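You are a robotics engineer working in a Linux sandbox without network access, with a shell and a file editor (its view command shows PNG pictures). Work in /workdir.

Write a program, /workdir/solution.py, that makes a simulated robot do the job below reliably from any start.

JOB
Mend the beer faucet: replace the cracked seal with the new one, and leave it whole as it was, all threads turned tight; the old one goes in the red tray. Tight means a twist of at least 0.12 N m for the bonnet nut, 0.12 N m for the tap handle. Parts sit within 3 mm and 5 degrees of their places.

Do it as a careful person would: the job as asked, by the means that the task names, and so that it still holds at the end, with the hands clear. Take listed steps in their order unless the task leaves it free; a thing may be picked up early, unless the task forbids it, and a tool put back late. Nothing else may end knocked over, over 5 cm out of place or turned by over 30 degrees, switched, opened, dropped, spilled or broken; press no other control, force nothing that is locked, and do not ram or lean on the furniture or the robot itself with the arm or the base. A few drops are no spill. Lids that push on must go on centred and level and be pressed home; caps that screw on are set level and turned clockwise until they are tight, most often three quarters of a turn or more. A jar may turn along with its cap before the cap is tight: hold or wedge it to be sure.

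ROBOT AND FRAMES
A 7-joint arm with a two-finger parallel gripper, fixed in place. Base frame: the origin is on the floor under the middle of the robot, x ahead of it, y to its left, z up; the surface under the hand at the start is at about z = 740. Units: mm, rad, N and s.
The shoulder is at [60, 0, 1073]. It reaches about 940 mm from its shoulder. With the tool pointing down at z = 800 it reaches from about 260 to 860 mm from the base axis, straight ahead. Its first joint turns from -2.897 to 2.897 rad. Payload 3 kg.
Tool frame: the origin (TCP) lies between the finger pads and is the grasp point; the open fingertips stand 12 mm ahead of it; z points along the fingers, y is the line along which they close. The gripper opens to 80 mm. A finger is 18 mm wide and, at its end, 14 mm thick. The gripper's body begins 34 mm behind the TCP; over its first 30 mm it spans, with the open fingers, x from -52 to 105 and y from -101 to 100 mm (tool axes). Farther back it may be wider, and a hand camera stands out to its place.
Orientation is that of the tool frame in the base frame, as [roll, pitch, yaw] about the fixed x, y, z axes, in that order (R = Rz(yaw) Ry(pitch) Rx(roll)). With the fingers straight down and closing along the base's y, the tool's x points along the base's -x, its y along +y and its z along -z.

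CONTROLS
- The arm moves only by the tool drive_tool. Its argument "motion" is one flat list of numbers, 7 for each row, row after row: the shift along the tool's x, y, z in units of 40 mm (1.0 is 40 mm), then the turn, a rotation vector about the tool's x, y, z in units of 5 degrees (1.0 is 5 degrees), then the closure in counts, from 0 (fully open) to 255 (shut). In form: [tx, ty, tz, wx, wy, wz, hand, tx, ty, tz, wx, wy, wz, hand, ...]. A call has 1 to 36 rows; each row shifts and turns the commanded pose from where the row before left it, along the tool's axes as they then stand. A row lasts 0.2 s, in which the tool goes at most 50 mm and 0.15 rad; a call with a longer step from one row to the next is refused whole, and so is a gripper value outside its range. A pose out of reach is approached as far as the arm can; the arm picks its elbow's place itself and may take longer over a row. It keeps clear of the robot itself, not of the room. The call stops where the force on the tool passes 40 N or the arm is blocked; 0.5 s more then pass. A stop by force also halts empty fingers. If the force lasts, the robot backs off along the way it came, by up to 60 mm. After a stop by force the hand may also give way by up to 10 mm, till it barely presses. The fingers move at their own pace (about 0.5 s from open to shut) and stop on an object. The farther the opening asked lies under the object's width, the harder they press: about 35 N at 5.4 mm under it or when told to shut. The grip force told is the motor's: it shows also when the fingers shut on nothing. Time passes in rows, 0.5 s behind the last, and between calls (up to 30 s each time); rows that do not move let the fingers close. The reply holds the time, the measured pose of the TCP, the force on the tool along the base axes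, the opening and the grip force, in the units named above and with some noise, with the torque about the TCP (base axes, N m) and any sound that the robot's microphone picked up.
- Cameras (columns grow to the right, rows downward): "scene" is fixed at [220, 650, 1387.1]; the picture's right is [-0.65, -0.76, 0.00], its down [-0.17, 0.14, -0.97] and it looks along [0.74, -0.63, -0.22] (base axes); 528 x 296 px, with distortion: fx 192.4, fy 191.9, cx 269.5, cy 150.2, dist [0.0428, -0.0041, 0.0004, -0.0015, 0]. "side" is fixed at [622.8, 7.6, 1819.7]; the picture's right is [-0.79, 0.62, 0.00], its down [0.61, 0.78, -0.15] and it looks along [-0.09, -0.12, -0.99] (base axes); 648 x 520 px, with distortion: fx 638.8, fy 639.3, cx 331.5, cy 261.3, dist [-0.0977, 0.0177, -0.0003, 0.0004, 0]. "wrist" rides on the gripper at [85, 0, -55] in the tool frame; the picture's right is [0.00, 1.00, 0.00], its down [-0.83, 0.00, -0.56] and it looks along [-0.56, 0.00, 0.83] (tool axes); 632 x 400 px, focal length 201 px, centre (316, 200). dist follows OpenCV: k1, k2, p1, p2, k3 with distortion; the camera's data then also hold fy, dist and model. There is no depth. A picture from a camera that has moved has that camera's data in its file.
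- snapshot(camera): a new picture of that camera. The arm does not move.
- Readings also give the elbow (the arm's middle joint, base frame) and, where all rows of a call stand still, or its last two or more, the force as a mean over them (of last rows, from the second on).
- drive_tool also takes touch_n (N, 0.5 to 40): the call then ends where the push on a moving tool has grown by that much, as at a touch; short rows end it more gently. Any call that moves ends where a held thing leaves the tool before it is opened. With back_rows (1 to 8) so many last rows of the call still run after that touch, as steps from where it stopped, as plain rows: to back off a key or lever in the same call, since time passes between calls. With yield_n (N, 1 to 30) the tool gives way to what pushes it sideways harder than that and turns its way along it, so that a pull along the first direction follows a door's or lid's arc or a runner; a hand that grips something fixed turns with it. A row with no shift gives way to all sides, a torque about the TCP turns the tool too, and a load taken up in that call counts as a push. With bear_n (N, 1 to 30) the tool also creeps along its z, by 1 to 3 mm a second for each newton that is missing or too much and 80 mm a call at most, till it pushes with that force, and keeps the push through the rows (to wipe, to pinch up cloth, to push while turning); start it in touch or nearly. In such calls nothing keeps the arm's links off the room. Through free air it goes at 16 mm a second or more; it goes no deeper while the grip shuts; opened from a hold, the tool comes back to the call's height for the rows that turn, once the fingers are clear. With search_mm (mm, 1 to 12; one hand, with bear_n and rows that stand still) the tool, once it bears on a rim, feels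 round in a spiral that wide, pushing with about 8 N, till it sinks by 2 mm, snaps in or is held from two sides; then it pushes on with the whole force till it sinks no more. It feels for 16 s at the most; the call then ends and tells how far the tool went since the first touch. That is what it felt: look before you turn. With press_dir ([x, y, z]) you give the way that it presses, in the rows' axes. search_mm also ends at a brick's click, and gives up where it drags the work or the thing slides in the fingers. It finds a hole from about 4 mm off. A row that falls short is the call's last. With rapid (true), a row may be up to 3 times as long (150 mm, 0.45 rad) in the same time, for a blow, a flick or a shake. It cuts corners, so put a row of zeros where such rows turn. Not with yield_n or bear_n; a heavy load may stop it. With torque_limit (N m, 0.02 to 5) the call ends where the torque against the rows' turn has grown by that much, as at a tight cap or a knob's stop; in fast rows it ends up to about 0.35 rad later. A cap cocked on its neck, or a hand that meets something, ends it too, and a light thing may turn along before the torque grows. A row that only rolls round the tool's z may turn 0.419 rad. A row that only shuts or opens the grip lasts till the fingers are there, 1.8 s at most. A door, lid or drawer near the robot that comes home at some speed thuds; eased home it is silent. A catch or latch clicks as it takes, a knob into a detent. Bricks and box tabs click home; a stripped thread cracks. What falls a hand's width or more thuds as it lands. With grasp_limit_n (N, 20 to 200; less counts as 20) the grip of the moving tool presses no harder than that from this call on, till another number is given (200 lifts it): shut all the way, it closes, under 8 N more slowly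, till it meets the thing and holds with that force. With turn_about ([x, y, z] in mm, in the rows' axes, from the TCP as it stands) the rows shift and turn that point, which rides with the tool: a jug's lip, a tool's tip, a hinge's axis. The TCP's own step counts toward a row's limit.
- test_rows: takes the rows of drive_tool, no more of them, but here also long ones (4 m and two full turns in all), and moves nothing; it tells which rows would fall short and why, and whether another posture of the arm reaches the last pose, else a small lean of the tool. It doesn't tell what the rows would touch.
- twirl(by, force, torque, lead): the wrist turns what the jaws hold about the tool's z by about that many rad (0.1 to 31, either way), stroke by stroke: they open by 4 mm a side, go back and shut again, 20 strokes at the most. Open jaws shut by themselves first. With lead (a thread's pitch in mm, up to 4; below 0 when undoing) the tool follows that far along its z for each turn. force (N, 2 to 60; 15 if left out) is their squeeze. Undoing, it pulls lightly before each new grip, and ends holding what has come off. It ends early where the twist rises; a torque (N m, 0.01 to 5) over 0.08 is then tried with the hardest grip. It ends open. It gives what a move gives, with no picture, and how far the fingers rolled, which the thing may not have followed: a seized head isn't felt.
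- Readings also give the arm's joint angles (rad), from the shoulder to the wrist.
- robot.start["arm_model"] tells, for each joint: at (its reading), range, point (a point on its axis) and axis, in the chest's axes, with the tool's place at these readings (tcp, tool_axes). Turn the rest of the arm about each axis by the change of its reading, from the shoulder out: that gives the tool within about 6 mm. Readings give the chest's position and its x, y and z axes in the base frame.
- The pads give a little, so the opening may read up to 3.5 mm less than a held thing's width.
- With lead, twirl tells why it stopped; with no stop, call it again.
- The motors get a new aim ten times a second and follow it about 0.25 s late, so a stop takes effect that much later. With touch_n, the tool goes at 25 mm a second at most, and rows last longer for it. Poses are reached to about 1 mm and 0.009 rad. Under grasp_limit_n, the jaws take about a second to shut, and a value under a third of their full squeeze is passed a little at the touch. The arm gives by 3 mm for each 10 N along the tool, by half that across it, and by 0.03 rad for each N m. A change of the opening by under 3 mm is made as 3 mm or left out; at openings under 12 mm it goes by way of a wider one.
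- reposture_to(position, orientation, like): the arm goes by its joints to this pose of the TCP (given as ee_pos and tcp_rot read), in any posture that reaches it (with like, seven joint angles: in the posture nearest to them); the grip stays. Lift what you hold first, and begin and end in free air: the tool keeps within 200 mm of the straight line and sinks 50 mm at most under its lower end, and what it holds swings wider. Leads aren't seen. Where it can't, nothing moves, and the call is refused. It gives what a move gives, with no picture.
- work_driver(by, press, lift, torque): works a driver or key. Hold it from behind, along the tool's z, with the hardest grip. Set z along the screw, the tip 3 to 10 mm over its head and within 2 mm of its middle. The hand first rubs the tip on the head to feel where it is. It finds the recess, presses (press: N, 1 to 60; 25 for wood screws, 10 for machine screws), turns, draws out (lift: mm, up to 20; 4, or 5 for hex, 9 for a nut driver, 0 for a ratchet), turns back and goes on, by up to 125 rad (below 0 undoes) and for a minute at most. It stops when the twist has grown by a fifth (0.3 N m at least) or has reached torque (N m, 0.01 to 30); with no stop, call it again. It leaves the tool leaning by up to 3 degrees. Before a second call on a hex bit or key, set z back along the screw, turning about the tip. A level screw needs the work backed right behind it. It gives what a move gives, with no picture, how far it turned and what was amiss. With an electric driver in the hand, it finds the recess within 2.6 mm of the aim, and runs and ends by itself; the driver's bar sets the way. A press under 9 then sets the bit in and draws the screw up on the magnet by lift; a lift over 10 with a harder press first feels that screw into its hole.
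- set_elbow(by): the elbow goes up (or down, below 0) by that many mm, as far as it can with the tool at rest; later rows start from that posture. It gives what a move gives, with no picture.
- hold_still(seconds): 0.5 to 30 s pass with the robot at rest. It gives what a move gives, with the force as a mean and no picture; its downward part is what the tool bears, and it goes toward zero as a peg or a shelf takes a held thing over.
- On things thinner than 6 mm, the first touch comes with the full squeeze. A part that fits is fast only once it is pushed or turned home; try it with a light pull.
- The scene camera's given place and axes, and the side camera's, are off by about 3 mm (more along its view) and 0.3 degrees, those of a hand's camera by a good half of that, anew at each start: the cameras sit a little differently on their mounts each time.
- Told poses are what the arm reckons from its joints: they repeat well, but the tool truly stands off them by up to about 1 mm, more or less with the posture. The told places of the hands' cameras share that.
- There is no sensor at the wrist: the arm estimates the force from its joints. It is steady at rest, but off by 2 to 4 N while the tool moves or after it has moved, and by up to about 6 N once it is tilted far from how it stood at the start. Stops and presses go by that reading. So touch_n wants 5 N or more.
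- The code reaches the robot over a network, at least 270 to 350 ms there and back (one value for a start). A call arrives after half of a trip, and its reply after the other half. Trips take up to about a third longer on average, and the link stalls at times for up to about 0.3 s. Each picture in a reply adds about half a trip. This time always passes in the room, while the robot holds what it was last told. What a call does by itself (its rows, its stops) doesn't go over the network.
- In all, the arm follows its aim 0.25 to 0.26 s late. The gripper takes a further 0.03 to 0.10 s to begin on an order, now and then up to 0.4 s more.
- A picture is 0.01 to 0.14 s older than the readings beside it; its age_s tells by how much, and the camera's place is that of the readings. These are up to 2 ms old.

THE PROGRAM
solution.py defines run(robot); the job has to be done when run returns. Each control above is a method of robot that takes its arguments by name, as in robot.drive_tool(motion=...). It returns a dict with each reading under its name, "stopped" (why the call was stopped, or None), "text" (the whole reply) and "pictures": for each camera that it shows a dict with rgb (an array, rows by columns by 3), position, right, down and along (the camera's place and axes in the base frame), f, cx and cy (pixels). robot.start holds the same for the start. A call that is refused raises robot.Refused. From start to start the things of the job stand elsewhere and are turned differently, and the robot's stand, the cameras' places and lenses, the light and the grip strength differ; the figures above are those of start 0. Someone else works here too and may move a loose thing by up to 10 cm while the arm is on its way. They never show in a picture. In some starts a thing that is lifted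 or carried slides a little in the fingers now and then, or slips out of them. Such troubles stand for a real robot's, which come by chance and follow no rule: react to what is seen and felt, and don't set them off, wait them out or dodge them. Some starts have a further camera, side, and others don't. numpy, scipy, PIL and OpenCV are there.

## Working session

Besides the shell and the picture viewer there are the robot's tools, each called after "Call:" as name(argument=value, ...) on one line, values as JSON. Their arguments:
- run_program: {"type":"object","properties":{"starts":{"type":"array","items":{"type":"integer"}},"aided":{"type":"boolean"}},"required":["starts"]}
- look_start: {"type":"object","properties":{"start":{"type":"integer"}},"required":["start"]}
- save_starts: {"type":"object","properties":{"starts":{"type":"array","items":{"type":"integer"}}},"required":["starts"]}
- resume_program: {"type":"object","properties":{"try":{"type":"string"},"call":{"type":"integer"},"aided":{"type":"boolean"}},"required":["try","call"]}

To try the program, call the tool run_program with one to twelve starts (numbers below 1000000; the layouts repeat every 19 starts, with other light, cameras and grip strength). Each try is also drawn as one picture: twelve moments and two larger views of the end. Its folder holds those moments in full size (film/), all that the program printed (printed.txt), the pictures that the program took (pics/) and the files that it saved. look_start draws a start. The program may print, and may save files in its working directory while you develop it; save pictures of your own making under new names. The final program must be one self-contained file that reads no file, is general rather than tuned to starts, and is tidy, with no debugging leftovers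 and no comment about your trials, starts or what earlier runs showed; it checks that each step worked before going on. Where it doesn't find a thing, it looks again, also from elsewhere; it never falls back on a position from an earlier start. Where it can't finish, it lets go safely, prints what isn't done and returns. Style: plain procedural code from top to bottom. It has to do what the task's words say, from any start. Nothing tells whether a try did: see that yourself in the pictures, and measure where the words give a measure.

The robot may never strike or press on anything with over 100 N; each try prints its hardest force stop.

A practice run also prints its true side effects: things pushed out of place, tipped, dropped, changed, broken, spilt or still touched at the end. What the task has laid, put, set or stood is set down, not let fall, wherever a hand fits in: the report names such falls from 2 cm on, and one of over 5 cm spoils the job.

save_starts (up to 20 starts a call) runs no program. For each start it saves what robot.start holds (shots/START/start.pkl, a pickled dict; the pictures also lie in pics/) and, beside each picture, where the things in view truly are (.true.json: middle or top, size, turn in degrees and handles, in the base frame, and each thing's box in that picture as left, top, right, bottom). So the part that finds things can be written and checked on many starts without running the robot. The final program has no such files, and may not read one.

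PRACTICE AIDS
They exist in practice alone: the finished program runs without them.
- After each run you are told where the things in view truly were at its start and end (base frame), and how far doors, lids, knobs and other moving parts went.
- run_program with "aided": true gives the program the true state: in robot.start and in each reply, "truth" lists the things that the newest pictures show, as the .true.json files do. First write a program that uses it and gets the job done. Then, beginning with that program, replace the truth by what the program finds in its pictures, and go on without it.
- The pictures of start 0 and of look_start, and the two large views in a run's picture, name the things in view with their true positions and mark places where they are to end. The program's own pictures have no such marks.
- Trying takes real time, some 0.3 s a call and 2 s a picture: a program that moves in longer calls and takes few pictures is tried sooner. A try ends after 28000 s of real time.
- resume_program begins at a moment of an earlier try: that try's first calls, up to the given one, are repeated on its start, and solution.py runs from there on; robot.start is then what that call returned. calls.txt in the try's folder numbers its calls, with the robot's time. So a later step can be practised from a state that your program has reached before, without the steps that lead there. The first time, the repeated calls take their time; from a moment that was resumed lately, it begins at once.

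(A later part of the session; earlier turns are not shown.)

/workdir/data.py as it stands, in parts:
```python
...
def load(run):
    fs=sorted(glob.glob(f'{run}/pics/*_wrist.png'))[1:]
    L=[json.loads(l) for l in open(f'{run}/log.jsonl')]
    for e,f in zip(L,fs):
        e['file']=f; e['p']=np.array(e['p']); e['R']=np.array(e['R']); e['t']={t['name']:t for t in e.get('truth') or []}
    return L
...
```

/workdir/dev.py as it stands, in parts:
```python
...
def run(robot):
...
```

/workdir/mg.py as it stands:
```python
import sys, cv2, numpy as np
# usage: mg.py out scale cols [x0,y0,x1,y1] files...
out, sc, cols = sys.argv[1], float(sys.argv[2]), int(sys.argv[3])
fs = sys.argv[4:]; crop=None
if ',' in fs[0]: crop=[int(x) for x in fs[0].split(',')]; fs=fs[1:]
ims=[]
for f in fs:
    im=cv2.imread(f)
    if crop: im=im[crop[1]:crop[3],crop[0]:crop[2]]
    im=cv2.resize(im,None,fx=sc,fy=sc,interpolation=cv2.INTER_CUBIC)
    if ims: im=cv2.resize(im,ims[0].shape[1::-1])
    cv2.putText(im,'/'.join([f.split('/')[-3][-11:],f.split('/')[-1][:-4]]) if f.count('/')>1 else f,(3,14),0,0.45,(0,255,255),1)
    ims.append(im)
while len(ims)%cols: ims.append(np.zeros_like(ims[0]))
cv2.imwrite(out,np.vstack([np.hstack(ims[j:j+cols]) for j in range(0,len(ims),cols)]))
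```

```bash
cd /workdir; for s in 231 236; do echo == $s; grep -m1 -B14 "TROUBLE" runs/025_start$s/trace.txt | cut -c1-200; done; echo == 237;  grep -m1 -B5 "TROUBLE" runs/025_start237/trace.txt | cut -c1-260; echo == 238; grep -m1 -B6 -A8 "TROUBLE" runs/025_start238/trace.txt | cut -c1-260;  grep -m1 -B8 "is not on the faucet" runs/025_start238/trace.txt | cut -c1-260
```

```text
== 231
    t387.1 p[172.4, 611.3, 870.7] r[3.14, 0.0, -2.354] F[-0.7, 0.6, 1.8] Tz0.14 w12.0 q7 0.169 
    t388.9 p[172.2, 611.3, 945.5] r[3.14, 0.004, -2.354] F[-1.5, 0.6, 1.3] Tz-0.04 w80.0 q7 0.243 
    t390.9 p[49.1, 601.8, 989.4] r[-3.136, 0.002, -1.553] F[-0.4, -0.1, 0.4] Tz0.0 w80.0 q7 -0.223 
  LOOK 20 high new seal [47.0, 604.0, 744.0] 0; bonnet nut [155.0, 356.0, 750.0] 0; tap handle [68.0, 456.0, 781.0] 0;
  blob new seal [ 47.58 602.75 744.8 ] 291.0 1.0
  heading [ 20.76   0.99 -28.04   0.83]
    t393.2 p[47.8, 603.0, 989.8] r[-3.141, -0.003, -2.15] F[-0.1, -0.1, -0.2] Tz0.12 w45.0 q7 0.328 
    t395.2 p[47.8, 602.7, 779.9] r[-3.141, -0.005, -2.152] F[0.1, 0.2, 2.6] Tz0.0 w40.0 q7 0.201 
  LOOK 21 hover new seal [47.0, 604.0, 744.0] 0; bonnet nut [155.0, 356.0, 750.0] 0; tap handle [68.0, 456.0, 781.0] 0;
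  fit new seal [ 46.51 603.22 740.  ] off [-1.07  0.47] dz 0.25 match 0.96
    t396.8 p[45.7, 602.8, 765.2] r[3.138, 0.003, -2.142] F[-1.2, -0.3, -0.6] Tz0.08 w40.0 q7 0.15 
    t397.8 p[46.5, 603.6, 764.9] r[3.14, 0.003, -2.142] F[-0.9, 0.2, -0.2] Tz-0.08 w40.0 q7 0.15 
    t400.7 p[46.7, 603.2, 757.7] r[3.138, 0.003, -2.142] F[-0.3, 1.0, 1.1] Tz0.17 w39.8 q7 0.127 stopped in row 11: the force on the tool changed by as much as was asked; the commanded pose now lies o
  touch [ 0.19 -0.02  4.2 ]
## TROUBLE the fingers met something at the new seal
== 236
  blob new seal [383.32 339.93 744.8 ] 285.18 1.0
    t387.6 p[383.1, 340.7, 989.6] r[3.138, 0.0, -2.337] F[0.5, -0.6, -0.1] Tz-0.21 w79.9 q7 -0.051 
  LOOK 23 high new seal [383.0, 340.0, 744.0] 0; bonnet nut [729.0, 5.0, 750.0] 0; tap handle [484.0, 590.0, 781.0] 0;
  blob new seal [383.52 340.13 744.8 ] 306.11 1.0
  heading [55.25  0.11  1.65  0.92]
    t390.1 p[384.1, 339.7, 990.4] r[-3.138, 0.002, -3.033] F[0.9, -0.6, 1.2] Tz0.0 w39.9 q7 0.644 
    t392.4 p[383.2, 340.8, 779.9] r[3.14, -0.002, -3.028] F[1.7, -0.7, 1.3] Tz-0.05 w39.9 q7 0.974 
  LOOK 24 hover new seal [383.0, 340.0, 744.0] 0; bonnet nut [729.0, 5.0, 750.0] 0; tap handle [484.0, 590.0, 781.0] 0;
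  fit new seal [383.09 339.33 740.  ] off [-0.43 -0.79] dz -1.3 match 0.98
    t393.9 p[383.5, 339.3, 764.6] r[3.14, -0.002, -3.028] F[1.3, -1.8, -0.2] Tz-0.08 w39.9 q7 0.993 
    t395.0 p[382.4, 339.1, 764.6] r[3.14, -0.002, -3.03] F[0.7, -0.9, -0.7] Tz-0.12 w39.9 q7 0.997 
    t396.1 p[383.4, 339.2, 764.8] r[3.14, -0.002, -3.03] F[0.9, -0.7, 0.1] Tz-0.06 w39.9 q7 0.993 
    t398.8 p[383.2, 339.5, 758.1] r[3.138, -0.002, -3.03] F[0.7, -1.3, 2.7] Tz-0.03 w39.9 q7 1.004 stopped in row 10: the force on the tool changed by as much as was asked; the commanded pose now lies
  touch [0.11 0.17 4.6 ]
## TROUBLE the fingers met something at the new seal
== 237
    t357.1 p[484.5, 466.4, 757.6] r[3.14, 0.002, -1.405] F[1.2, -0.1, -0.1] Tz0.0 w38.5 q7 -0.578 
    t358.3 p[484.1, 467.0, 783.6] r[3.142, 0.004, -1.405] F[1.2, 1.1, 0.2] Tz-0.05 w38.5 q7 -0.59 
  LOOK 20 set new seal [187.0, 685.0, 750.0] 0; bonnet nut [305.0, 439.0, 750.0] 0; tap handle [209.0, 528.0, 781.0] 0; cracked seal [484.0, 467.0, 748.0] 0;
    t360.8 p[484.2, 467.3, 890.3] r[3.142, 0.002, -1.405] F[1.7, -0.8, -0.3] Tz-0.02 w38.5 q7 -0.665 
  LOOK 21 in tray new seal [187.0, 685.0, 750.0] 0; bonnet nut [305.0, 439.0, 750.0] 0; tap handle [209.0, 528.0, 781.0] 0; cracked seal [484.0, 467.0, 748.0] 0;
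## TROUBLE the cracked seal was not seen in the tray
== 238
    t117.2 p[173.5, 682.5, 953.5] r[3.14, 0.0, 1.459] F[1.1, 0.3, 0.4] Tz0.07 w25.2 q7 -3.0 
    t118.5 p[173.1, 682.6, 957.0] r[3.14, 0.0, 1.461] F[1.2, 0.2, -0.3] Tz0.09 w25.2 q7 -3.004 
  stroke 969.97 rise 3.5
    t120.4 p[173.8, 682.4, 988.6] r[3.14, 0.0, 1.461] F[0.6, 0.5, -0.1] Tz0.17 w25.2 q7 -3.014 
    t125.2 p[49.1, 560.1, 990.4] r[3.138, -0.002, -1.384] F[1.3, 1.0, -1.1] Tz0.17 w0.0 q7 -0.136 stopped in row 20: the held thing left the tool; the commanded pose is now the measured one heard=thud
## STOP 125.2 stopped in row 20: the held thing left the tool; the commanded pose is now the measured one
## TROUBLE the tap handle slipped out of the fingers
    t127.5 p[173.4, 682.5, 996.0] r[-3.14, 0.0, -2.339] F[-0.1, 0.3, 0.8] Tz0.09 w79.8 q7 0.644 
  LOOK 10 handle new seal [-9.0, 809.0, 750.0] 0; bonnet nut [173.0, 682.0, 857.0] 0; tap handle [124.0, 493.0, 752.0] 87;
  fit tap handle [167.89 691.68 882.  ] off [-5.68  9.16] dz 0.58 match 0.12
    t129.3 p[173.0, 682.8, 930.5] r[-3.138, 0.003, -2.335] F[-0.1, -0.3, 0.3] Tz0.11 w79.8 q7 0.654 
  LOOK 11 stem new seal [-9.0, 809.0, 750.0] 0; bonnet nut [173.0, 682.0, 857.0] 0; tap handle [124.0, 493.0, 752.0] 87;
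  fit stem [173.8  682.73 898.  ] off [0.24 0.2 ] dz 0.89 match 0.79
    t130.9 p[174.0, 682.8, 929.8] r[3.14, -0.005, -2.336] F[0.6, 0.3, -0.5] Tz0.1 w79.8 q7 0.648 
  LOOK 12 stem new seal [-9.0, 809.0, 750.0] 0; bonnet nut [173.0, 682.0, 857.0] 0; tap handle [124.0, 493.0, 752.0] 87;
    t440.9 p[174.3, 683.8, 867.5] r[-3.14, 0.004, -2.342] F[0.0, 0.5, -0.6] Tz0.13 w36.3 q7 0.742 
    t442.6 p[175.0, 683.8, 929.4] r[3.141, 0.004, -2.342] F[0.8, 1.7, -0.7] Tz0.22 w80.0 q7 0.724 
    t443.7 p[174.7, 683.9, 930.2] r[3.138, -0.004, -2.333] F[0.3, 0.3, -0.7] Tz0.2 w80.0 q7 0.71 
  LOOK 28 stem new seal [174.0, 683.0, 859.0] 0; bonnet nut [233.0, 392.0, 750.0] 0; tap handle [124.0, 493.0, 752.0] 87; cracked seal [305.0, 501.0, 748.0] 0;
  fit stem [174.56 683.44 898.  ] off [ 0.02 -0.22] dz -0.13 match 0.94
    t446.0 p[174.7, 683.4, 913.7] r[-3.14, 0.002, -2.342] F[1.4, 0.5, -0.3] Tz0.22 w54.4 q7 0.728 
    t449.3 p[174.3, 683.5, 878.9] r[-3.138, 0.002, -2.341] F[0.4, -0.2, 0.8] Tz0.08 w13.2 q7 0.738 
    t452.1 p[174.4, 683.5, 875.4] r[-3.142, 0.005, -2.34] F[-0.3, 1.2, 4.9] Tz0.14 w13.2 q7 0.738 
## TROUBLE the new seal is not on the faucet
```

```bash
cd /workdir; cat > show.py <<'E'
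import sys, data, subprocess
# show.py out scale cols crop run:n run:n ...
fs=[]
for a in sys.argv[5:]:
    r,n=a.split(':'); L=data.load('runs/'+r)
    fs+=[e['file'] for e in L if str(e['n']) in n.split(',') or e['tag'] in n.split(',')]
subprocess.run(['python3','mg.py',*sys.argv[1:5],*fs])
E
python3 show.py v/a.png 1.6 4 170,60,460,330 025_start237:20,21,22,23 025_start229:10,11,37,38 025_start232:spot,'over stem'; grep -A3 "LOOK 2[23]" runs/025_start237/trace.txt | grep -v "^    t" | cut -c1-120
```

```text
  LOOK 22 stem new seal [187.0, 685.0, 750.0] 0; bonnet nut [305.0, 439.0, 750.0] 0; tap handle [209.0, 528.0, 781.0] 0;
  fit stem [349.56 646.78 898.  ] off [-0.16 -0.66] dz -0.97 match 0.62
--
  LOOK 23 high new seal [187.0, 685.0, 750.0] 0; bonnet nut [305.0, 439.0, 750.0] 0; tap handle [209.0, 528.0, 781.0] 0;
  blob cracked seal [486.96 470.61 744.8 ] 339.5 1.0
  heading [70.96  1.73 12.76  1.  ]
```

View /workdir/v/a.png

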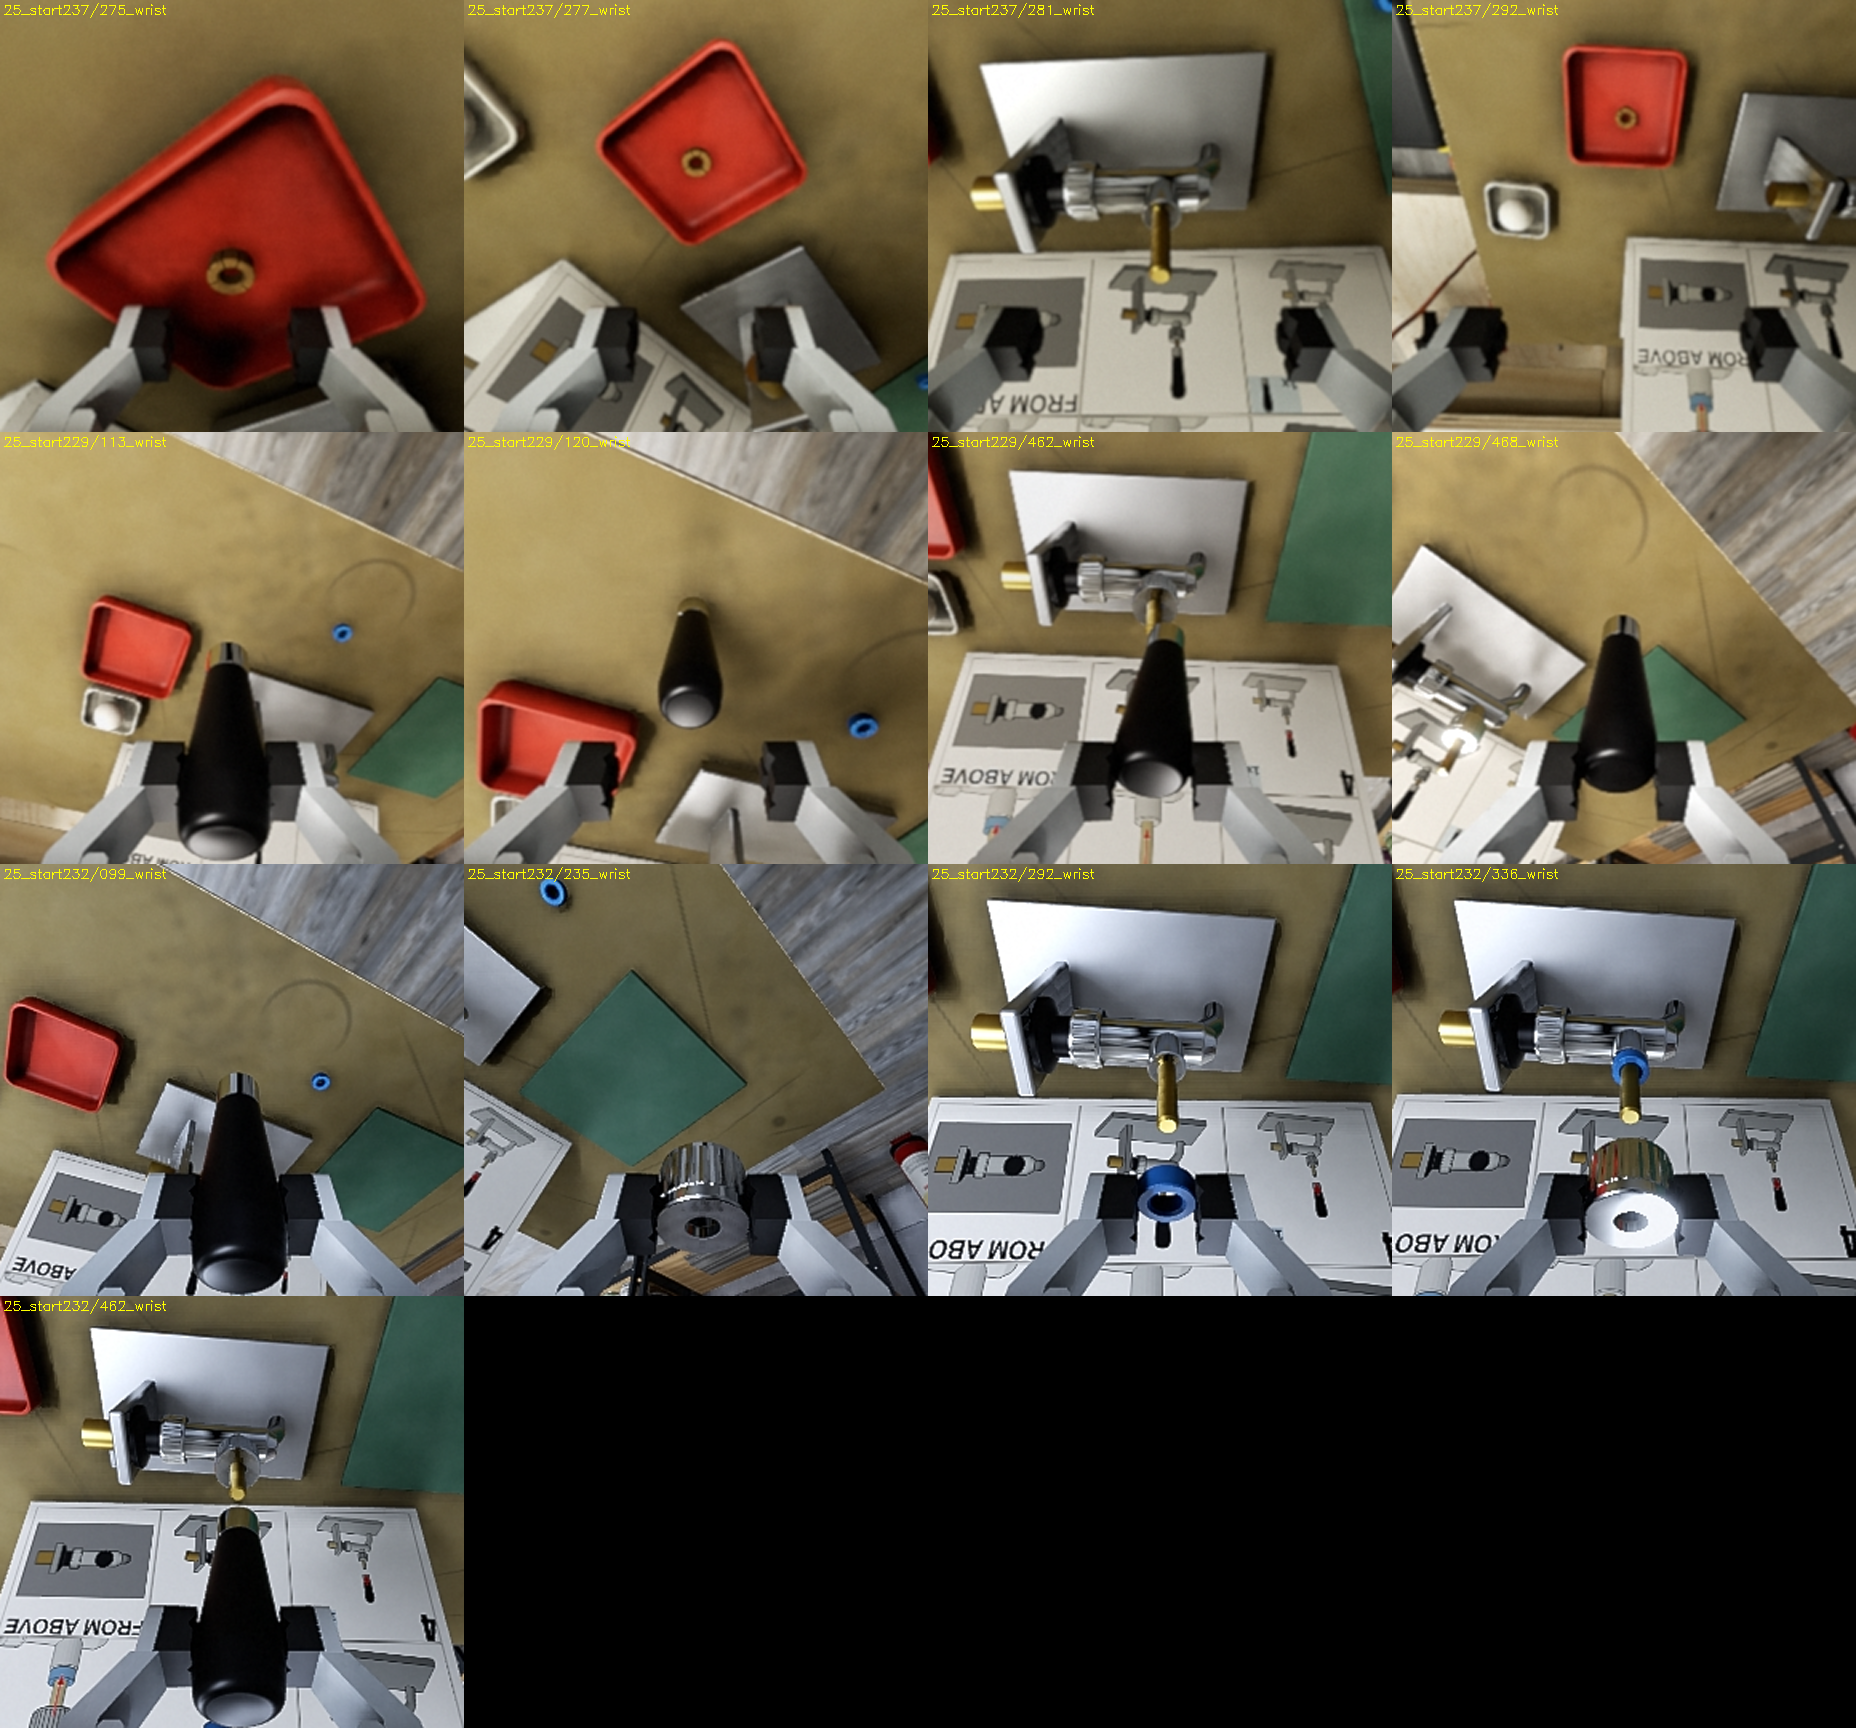

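```bash
cd /workdir; ls; wc -l dev.py; sed -n 1,420p dev.py
```

```text
aided.py
aided2.py
base2.py
body.py
col.py
crops.py
data.py
dev.py
ev1.py
ev2.py
lib.py
mg.py
mont.py
ortho.py
ov.py
pics
runs
shots
show.py
solution.py
start0
summ.py
tune.py
v
vis.py
843 dev.py
"""Replaces the cracked seal of a beer faucet, guided by the wrist camera and by touch.

Lengths are in mm, angles in rad, places in the robot's base frame. A part's "foot" is the
middle of its underside. A "heading" is the compass direction in which the wrist camera looks.
"""
import json  #DEV
from types import SimpleNamespace as Record

import cv2
import numpy as np
from scipy import ndimage
from scipy.spatial.transform import Rotation

UP = np.array([0.0, 0.0, 1.0])
SHOULDER = np.array([60.0, 0.0, 0.0])
BENCH = 740.0                   # height of the bench top
MAT = 6.0                       # thickness of the mat on it
STEM_TOP = BENCH + 158
HIGH = BENCH + 250              # at this height the hand clears everything on the bench
TIP = 12.0                      # the fingertips stand this far ahead of the TCP
HOVER = 32.0                    # things are measured with their top this far under the TCP
ROLL_LEFT, ROLL_RIGHT = -3.2, 0.3       # the last joint's stroke when screwing

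# The ground map: a label for each cell of a grid on the bench's plane.
OTHER, BARE, MATTED, TRAY = range(4)
CELL = 4.0
CELLS = np.stack(np.meshgrid(np.arange(-700, 1150, CELL), np.arange(-1100, 1100, CELL), [BENCH],
                             indexing="ij"), -1)[:, :, 0]

# seat: height of the foot on the faucet; grip: height of the TCP over the foot when held;
# area: range of its size in a picture (mm^2); tint: colour weights that make it stand out;
# shapes: its outlines as (height, radius) profiles, with sign -1 for a hole.
HANDLE = Record(name="tap handle", width=26, height=82, seat=BENCH + 142, grip=66, force=200,
                pitch=1.6, colour="black", area=(250, 2600), tint=(-0.33, -0.33, -0.33),
                shapes=[(1, [(14, 8.5), (66, 13), (79, 12), (82, 10)])])
NUT = Record(name="bonnet nut", width=27, height=21, seat=BENCH + 107, grip=20, force=200,
             pitch=1.5, colour="chrome", area=(150, 1200), tint=(0.2, 0.3, 0.5),
             shapes=[(1, [(21, 13.5)]), (-1, [(21, 4.8)])])
OLD_SEAL = Record(name="cracked seal", width=18, height=8, seat=BENCH + 115, grip=13.5, force=20,
                  pitch=0, colour="brown", area=(40, 500), tint=(1, -1, 0),
                  shapes=[(1, [(0, 9), (8, 9)])])
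NEW_SEAL = Record(name="new seal", width=18, height=8, seat=BENCH + 115, grip=13.5, force=20,
                  pitch=0, colour="blue", area=(60, 600), tint=(-1, 0, 1),
                  shapes=[(1, [(0, 9), (8, 9)])])
STEM = Record(name="stem", height=0, tint=(0.5, 0.5, -1), shapes=[(1, [(-25, 4), (-0.7, 4), (0, 3.3)])])

# Ways over the mast on the robot's stand, as (bearing, radius, height, heading, lean).
OVER_MAST = [
    [(2.4, 540, 1250, 2.0, 0), (3.0, 560, 1700, 3.0, 1.57), (3.0, 300, 1750, 3.0, 1.57), (1.0, 300, 1750, 1.0, 1.57)],
    [(2.4, 600, 1250, 2.0, 0), (2.8, 480, 1700, 2.8, 1.0), (2.8, 300, 1750, 2.8, 1.57), (1.0, 300, 1750, 1.0, 1.57)],
    [(2.4, 540, 1250, 2.0, 0), (3.0, 560, 1550, 3.0, 1.0), (3.0, 250, 1850, 3.0, 2.2), (1.0, 250, 1850, 1.0, 2.2)],
]


class Trouble(Exception):
    """A step did not work out."""


def log(*a):  #DEV
    with open("trace.txt", "a") as f:  #DEV
        print(*[np.round(x, 2) if isinstance(x, (float, np.ndarray)) else x for x in a], file=f)  #DEV
def say(*a):  #DEV
    log("##", *a)  #DEV
    if a[0] not in ("ring", "top", "slide", "tight"): print(*[np.round(x, 1) if isinstance(x, (float, np.ndarray)) else x for x in a])  #DEV
# ---------------------------------------------------------------- geometry

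def wrap(angle, middle=0.0):
    return (angle - middle + np.pi) % (2 * np.pi) - np.pi + middle


def unit(angle):
    return np.stack([np.cos(angle), np.sin(angle), 0.0 * angle], -1)


def at(p, z):
    return np.array([p[0], p[1], z], float)


def apart(p, q):
    return np.linalg.norm((p - q)[..., :2], axis=-1)


def bearing(p):
    return np.arctan2(p[..., 1] - SHOULDER[1], p[..., 0] - SHOULDER[0])


def radius(p):
    return apart(p, SHOULDER)


def polar(angle, r, z):
    return at(SHOULDER + r * unit(angle), z)


def spin(vector):
    return Rotation.from_rotvec(vector).as_matrix()


def heading(R):
    return np.arctan2(-R[0, 1], R[1, 1])


def facing(head, lean=0.0):
    """The tool's orientation with the fingers down, leaning toward the heading."""
    return spin(head * UP) @ spin([0.0, -lean, 0.0]) @ np.diag([-1.0, 1.0, -1.0])


# ---------------------------------------------------------------- motion

def note(bot, reply):
    bot.p = np.array(reply["ee_pos"], float)
    bot.R = Rotation.from_euler("xyz", reply["tcp_rot"]).as_matrix()
    bot.roll = reply["joint angles"][6]
    bot.width = reply["grip_width"]
    log(f"    t{reply['t']} p{reply['ee_pos']} r{reply['tcp_rot']} F{reply['ft_force']} Tz{reply['torque'][2]} w{bot.width} q7 {bot.roll} {(reply['stopped'] or '')[:170]}", *[f"{k}={v}" for k, v in reply.items() if "sound" in k or "heard" in k])  #DEV
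    if reply["stopped"] and "as much as was asked" not in reply["stopped"] and "torque grew" not in reply["stopped"]: say("STOP", reply["t"], reply["stopped"][:160])  #DEV


def row(bot, shift=(0, 0, 0), turn=(0, 0, 0)):
    """One row of drive_tool; shift and turn are in the tool's axes."""
    return [*(np.asarray(shift) / 40), *(np.degrees(turn) / 5), 255 * (1 - bot.opening / 80)]


def drive(bot, rows, **options):
    """Runs the rows and tells whether they were stopped by a touch or a torque asked for."""
    for first in range(0, len(rows), 36):
        motion = [float(x) for one in rows[first:first + 36] for x in one]
        reply = bot.robot.drive_tool(motion=motion, **options)
        note(bot, reply)
        if bot.held and bot.width < bot.held.width - 6:
            name, bot.held, bot.in_hand = bot.held.name, None, None
            raise Trouble(f"the {name} slipped out of the fingers")
        if "out of reach" in reply["text"]:
            raise Trouble("a pose was out of reach")
        if reply["stopped"]:
            if not options.keys() & {"touch_n", "torque_limit", "search_mm"}:
                raise Trouble(f"the arm was stopped: {reply['stopped']}")
            return True
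    return False


def path(bot, p0, R0, head0, p1, R1, head1, step, most=999):
    """Rows that swing round the shoulder from one pose to another, by unwrapped headings."""
    a, b = (np.array([bearing(p), radius(p), p[2]]) for p in (p0, p1))
    lean0, lean1 = spin(-head0 * UP) @ R0, spin(-head1 * UP) @ R1
    tilt = Rotation.from_matrix(lean0.T @ lean1).as_rotvec()
    length = np.linalg.norm((b - a) * [max(a[1], b[1]), 1, 1])
    count = int(np.clip(np.ceil(max(length / step, (np.linalg.norm(tilt) + abs(head1 - head0)) / 0.145)), 1, most))
    rows = []
    for s in np.arange(1, count + 1) / count:
        p, R = polar(*(a + (b - a) * s)), spin((head0 + (head1 - head0) * s) * UP) @ lean0 @ spin(tilt * s)
        rows.append(row(bot, R0.T @ (p - p0), Rotation.from_matrix(R0.T @ R).as_rotvec()))
        p0, R0 = p, R
    return rows


def move(bot, p, R=None, step=35.0, **options):
    head0 = wrap(heading(bot.R), bearing(bot.p) - bot.roll)
    R, head1 = (bot.R, head0) if R is None else (R, wrap(heading(R), bearing(p) + 0.9))
    return drive(bot, path(bot, bot.p, bot.R, head0, p, R, head1, step), **options)


def settle(bot, p, R=None, step=15.0):
    """Moves, then takes out what the arm has left of the way."""
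    move(bot, p, R, step)
    for _ in range(4):
        if apart(p, bot.p) < 0.4 and abs(p[2] - bot.p[2]) < 0.8:
            break
        drive(bot, [row(bot, 0.7 * bot.R.T @ (p - bot.p))])


def rise(bot, z, step=20.0):
    if bot.p[2] < z - 1:
        move(bot, at(bot.p, z), step=step)


def lower(bot, z, force=6, step=1.5):
    """Goes straight down to z at most, and tells whether something was touched on the way."""
    return move(bot, at(bot.p, z), step=step, touch_n=force)


def jaws(bot, opening):
    bot.held, bot.in_hand, bot.opening = None, None, opening
    drive(bot, [row(bot)])


def grasp(bot, part):
    bot.opening = 0
    drive(bot, [row(bot)], grasp_limit_n=part.force)
    if abs(bot.width - part.width + 0.5) > 2.5:
        raise Trouble(f"the fingers missed the {part.name}")
    bot.held = part


def roll_rows(bot, goal):
    count = int(np.ceil(abs(goal - bot.roll) / 0.41 + 1e-6))
    return [row(bot, turn=(0, 0, (goal - bot.roll) / count))] * count


# ---------------------------------------------------------------- vision

def look(bot, tag=""):
    """A wrist picture with the camera's place corrected, and masks of the colours in it."""
    reply = bot.robot.snapshot(camera="wrist")  #DEV
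    bot.n += 1  #DEV
    with open("log.jsonl", "a") as f:  #DEV
        f.write(json.dumps(dict(n=bot.n, tag=tag, p=bot.p.tolist(), R=bot.R.tolist(), w=bot.width, lens=bot.lens.tolist(), held=bot.held and bot.held.name, truth=reply.get("truth"))) + "\n")  #DEV
    log("  LOOK", bot.n, tag, *[f"{t['name']} {t['centre']} {t['tilt']};" for t in reply.get("truth") or [] if t["name"] in ("new seal", "cracked seal", "bonnet nut", "tap handle")])  #DEV
    return describe(bot, reply["pictures"]["wrist"])  #DEV
    return describe(bot, bot.robot.snapshot(camera="wrist")["pictures"]["wrist"])


def describe(bot, picture):
    view = Record(rgb=picture["rgb"].astype(np.float32), f=picture["f"],
                  position=np.array(picture["position"]) - bot.R @ bot.lens,
                  axes=np.array([picture["right"], picture["down"], picture["along"]]),
                  centre=np.array([picture["cx"], picture["cy"]]) - 0.5)
    v, u = np.indices(view.rgb.shape[:2])
    side = np.abs(u - view.centre[0])
    hand = (v > 365) | (v > 248) & (side < 128 + 0.9 * (v - 248)) & (side > (66 if bot.width > 75 else -1))
    view.clear = ~(hand | (v > 180) & (side < 45) & (bot.held is not None))

    smooth = cv2.GaussianBlur(view.rgb, (0, 0), 0.7) / 255
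    hue, sat, val = cv2.split(cv2.cvtColor(smooth, cv2.COLOR_RGB2HSV))
    lit = val > 0.12
    view.olive = lit & (hue > 30) & (hue < 78) & (sat > 0.25) & (sat < 0.75)
    if bot.bench_colour is not None:
        bench_hue, bench_sat = bot.bench_colour
        view.olive &= (np.abs(hue - bench_hue) < 14) & (sat > bench_sat - 0.13)
        view.brown = lit & (hue >= 14) & (hue < bench_hue - 7) & (sat > bench_sat + 0.1)
    view.green = lit & (hue > 95) & (hue < 185) & (sat > 0.25)
    view.blue = lit & (hue > 195) & (hue < 240) & (sat > 0.42)
    view.red = lit & ((hue < 14) | (hue > 345)) & (sat > 0.42)
    view.black = (val < 0.2) & (sat * val < 0.06)
    view.chrome = (val > 0.25) & (sat < 0.22)
    view.ground = BARE * view.olive + MATTED * view.green + TRAY * view.red
    view.hue, view.sat = hue, sat
    return view


def project(view, points):
    d = (points - view.position) @ view.axes.T
    return view.centre + view.f * d[..., :2] / np.maximum(d[..., 2:], 1e-3)


def onto_plane(view, pixels, z):
    rays = np.concatenate([(pixels - view.centre) / view.f, np.ones_like(pixels[..., :1])], -1) @ view.axes
    return view.position + rays * (z - view.position[2]) / np.minimum(rays[..., 2:], -1e-3)


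def read(layer, pixels, order=1):
    """Values of a picture layer at the pixels; zero outside the picture."""
    return ndimage.map_coordinates(layer, [pixels[..., 1], pixels[..., 0]], order=order, output=float)


def outline(view, part, foot):
    """Points on the upright part's silhouette, from its foot, and their normals in the picture."""
    circle = unit(np.linspace(0, 2 * np.pi, 60, endpoint=False))
    points, normals = [], []
    for sign, profile in part.shapes:
        cloud = np.vstack([height * UP + r * circle for height, r in profile])
        pixels = project(view, foot + cloud)
        hull = cv2.convexHull(pixels.astype(np.float32), returnPoints=False).ravel()
        hull = np.append(hull, hull[0])
        edges = np.diff(pixels[hull], axis=0)
        lengths = np.linalg.norm(edges, axis=1)
        way = np.append(0, np.cumsum(lengths))
        marks = np.linspace(0.01, way[-1], int(np.clip(way[-1] / 2, 24, 150)), endpoint=False)
        k = np.searchsorted(way, marks) - 1
        points.append(np.stack([np.interp(marks, way, c) for c in cloud[hull].T], 1))
        normals.append(sign * edges[k, ::-1] * [1, -1] / lengths[k, None])
    points, normals = np.vstack(points), np.vstack(normals)
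    real = points[:, 2] > -24       # the stem's lower end is no edge
    return points[real], normals[real]


def fit(view, part, guess, reach=8.0):
    """Lays the part's outline on the picture's edges: its foot, and the share of it that matches."""
    layer = view.rgb @ np.array(part.tint, np.float32)

    def contrast(pixels, gap):
        return read(layer, pixels - gap * normals) - read(layer, pixels + gap * normals)

    points, normals = outline(view, part, guess)
    offsets = np.arange(-reach, reach + 0.1, max(0.8, reach / 50))
    feet = guess + np.stack(np.meshgrid(offsets, offsets, [0.0]), -1).reshape(-1, 3)
    steps = contrast(project(view, feet[:, None] + points), 2.0)
    foot = feet[(steps / np.sqrt(np.abs(steps) + 4)).mean(1).argmax()]

    for span in (3.0, 2.5, 2.0, 2.0):
        points, normals = outline(view, part, foot)
        pixels = project(view, foot + points)
        across = np.arange(-span, span + 0.01, 0.1)
        steps = contrast(pixels + across[:, None, None] * normals, 0.8)
        peak = steps.max(0)
        crest = np.maximum(steps - 0.6 * peak, 0) + 1e-9
        miss = across @ crest / crest.sum(0)
        sharp = (peak > 5) & (np.abs(across[steps.argmax(0)]) < span - 0.15)
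        J = np.stack([((project(view, foot + points + e) - pixels) * normals).sum(1) for e in np.eye(3)], 1)
        shift = np.zeros(3)
        for _ in range(8):
            weighted = J.T * sharp * np.minimum(peak / 25, 1) / (1 + 4 * (miss - J @ shift) ** 2)
            shift = np.linalg.solve(weighted @ J + np.diag([0.01, 0.01, 0.1]),
                                    weighted @ miss + 0.1 * (guess[2] - foot[2]) * UP)
        foot = foot + shift
    top = onto_plane(view, project(view, foot + part.height * UP), guess[2] + part.height)
    match = np.mean(sharp & (np.abs(miss - J @ shift) < 0.8))
    log("  fit", part.name, at(top, guess[2]), "off", (top - guess)[:2], "dz", foot[2] - guess[2], "match", match)  #DEV
    return at(top, guess[2]), match


def cell_of(points):
    index = np.round((points - CELLS[0, 0])[..., :2] / CELL).astype(int)
    return tuple(np.moveaxis(np.clip(index, 0, np.array(CELLS.shape[:2]) - 1), -1, 0))


def ground_in(view):
    """The ground map as this view shows it, and which of its cells the view shows."""
    pixels = project(view, CELLS)
    seen = read(view.clear, pixels, 0) > 0
    return read(view.ground, pixels, 0).astype(int) * seen, seen


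def update_ground(bot, view):
    ground, seen = ground_in(view)
    fresh = seen & (apart(CELLS, view.position) < 260)
    bot.ground[fresh] = ground[fresh]


def largest(mask):
    labels, _ = ndimage.label(mask)
    return (labels == np.bincount(labels.ravel(), mask.ravel()).argmax()) & mask


def room(mask):
    """For each cell of the ground map, the distance to the nearest cell of the mask."""
    return ndimage.distance_transform_edt(~mask) * CELL


def convex(mask):
    filled = np.zeros(mask.shape, np.uint8)
    if mask.any():
        cv2.fillConvexPoly(filled, cv2.convexHull(cv2.findNonZero(mask.astype(np.uint8))), 1)
    return filled > 0


def blobs(bot, view, part):
    """Places on the bench where a patch of the part's colour and size lies."""
    mask = ndimage.binary_fill_holes(ndimage.binary_closing(getattr(view, part.colour) & view.clear))
    labels, _ = ndimage.label(ndimage.binary_opening(mask, iterations=part.width // 8))
    off_bench = room(bot.bench)
    places = []
    for label, box in enumerate(ndimage.find_objects(labels), 1):
        box = tuple(slice(max(s.start - 7, 0), s.stop + 7) for s in box)
        patch = labels[box] == label
        pixel = np.argwhere(patch).mean(0)[::-1] + [box[1].start, box[0].start]
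        p = onto_plane(view, pixel, BENCH + 0.6 * part.height)
        ray = p - view.position
        area = patch.sum() * (ray @ view.axes[2]) ** 3 / np.linalg.norm(ray) / view.f ** 2
        if part.area[0] < area < part.area[1] and off_bench[cell_of(p)] < 60:
            around = ndimage.binary_dilation(patch, iterations=6) & ~ndimage.binary_dilation(patch, iterations=3)
            if np.mean(view.ground[box][around] != OTHER) > 0.55:
                places.append(at(p, BENCH))
                log("  blob", part.name, p, area, np.mean(view.ground[box][around] != OTHER))  #DEV
    return places


# ---------------------------------------------------------------- finding the work

def leave_start(bot):
    """Brings the hand to a first vantage point, over the stand's mast if that is in the way."""
    bot.opening = 80
    side = float(np.clip(bearing(bot.p), -1.2, 1.2))
    for detour in [[]] + OVER_MAST:
        p, R, head = bot.p, bot.R, wrap(heading(bot.R), bearing(bot.p) - bot.roll)
        legs = []
        for angle, r, z, goal, lean in detour + [(side, 500, 1190, side, -0.2)]:
            legs.append((p, R, head, polar(angle, r, z), facing(goal, lean), goal))
            p, R, head = legs[-1][3:]
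        rows = [one for leg in legs for one in path(bot, *leg, 35.0, 36 // len(legs))]
        if "would fall short" not in bot.robot.test_rows(motion=[float(x) for one in rows for x in one]):
            log("route", len(detour) and OVER_MAST.index(detour) + 1)  #DEV
            for leg in legs:
                drive(bot, path(bot, bot.p, bot.R, wrap(heading(bot.R), leg[2]), *leg[3:], 35.0))
            return
    raise Trouble("there is no way from the start to the bench")


def survey(bot, middle):
    """Three views from high over the bench."""
    bot.opening = 80
    rise(bot, HIGH)
    views = []
    for angle in np.minimum(middle + np.array([0.33, 0, -0.33]), 1.7):
        move(bot, polar(angle, 590, 1130), facing(angle, -0.3))
        views.append(look(bot, "survey"))
    return views


def map_bench(bot, views):
    votes = np.array([ground_in(view)[0] for view in views])
    bot.ground = np.array([(votes == label).sum(0) * (label != OTHER) for label in range(4)]).argmax(0)
    agreed = (votes != OTHER).sum(0) >= 2
    bot.bench = convex(largest(ndimage.binary_opening(ndimage.binary_closing(agreed), iterations=4)))


def spot_handle(bot, views):
    """Where a black upright of the handle's size stands at the faucet's height, or None."""
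    feet = CELLS[bot.bench] + (HANDLE.seat - BENCH) * UP
    core = feet[:, None] + np.arange(24, 72, 6)[:, None] * UP
    scores = []
    for view in views:
        toward = feet - view.position
        aside = 21 * unit(np.arctan2(toward[:, 1], toward[:, 0]) + np.pi / 2)[:, None]
        black = (view.black & view.clear).astype(float)
        inner, left, right = (read(black, project(view, core + d)).mean(1) for d in (0, aside, -aside))
        scores.append(inner - (left + right) / 2)
    score = np.sum(scores, 0)
    log("  handle score", score.max() if len(score) else None)  #DEV
    return feet[score.argmax()] if len(feet) and score.max() > 1.2 else None
```

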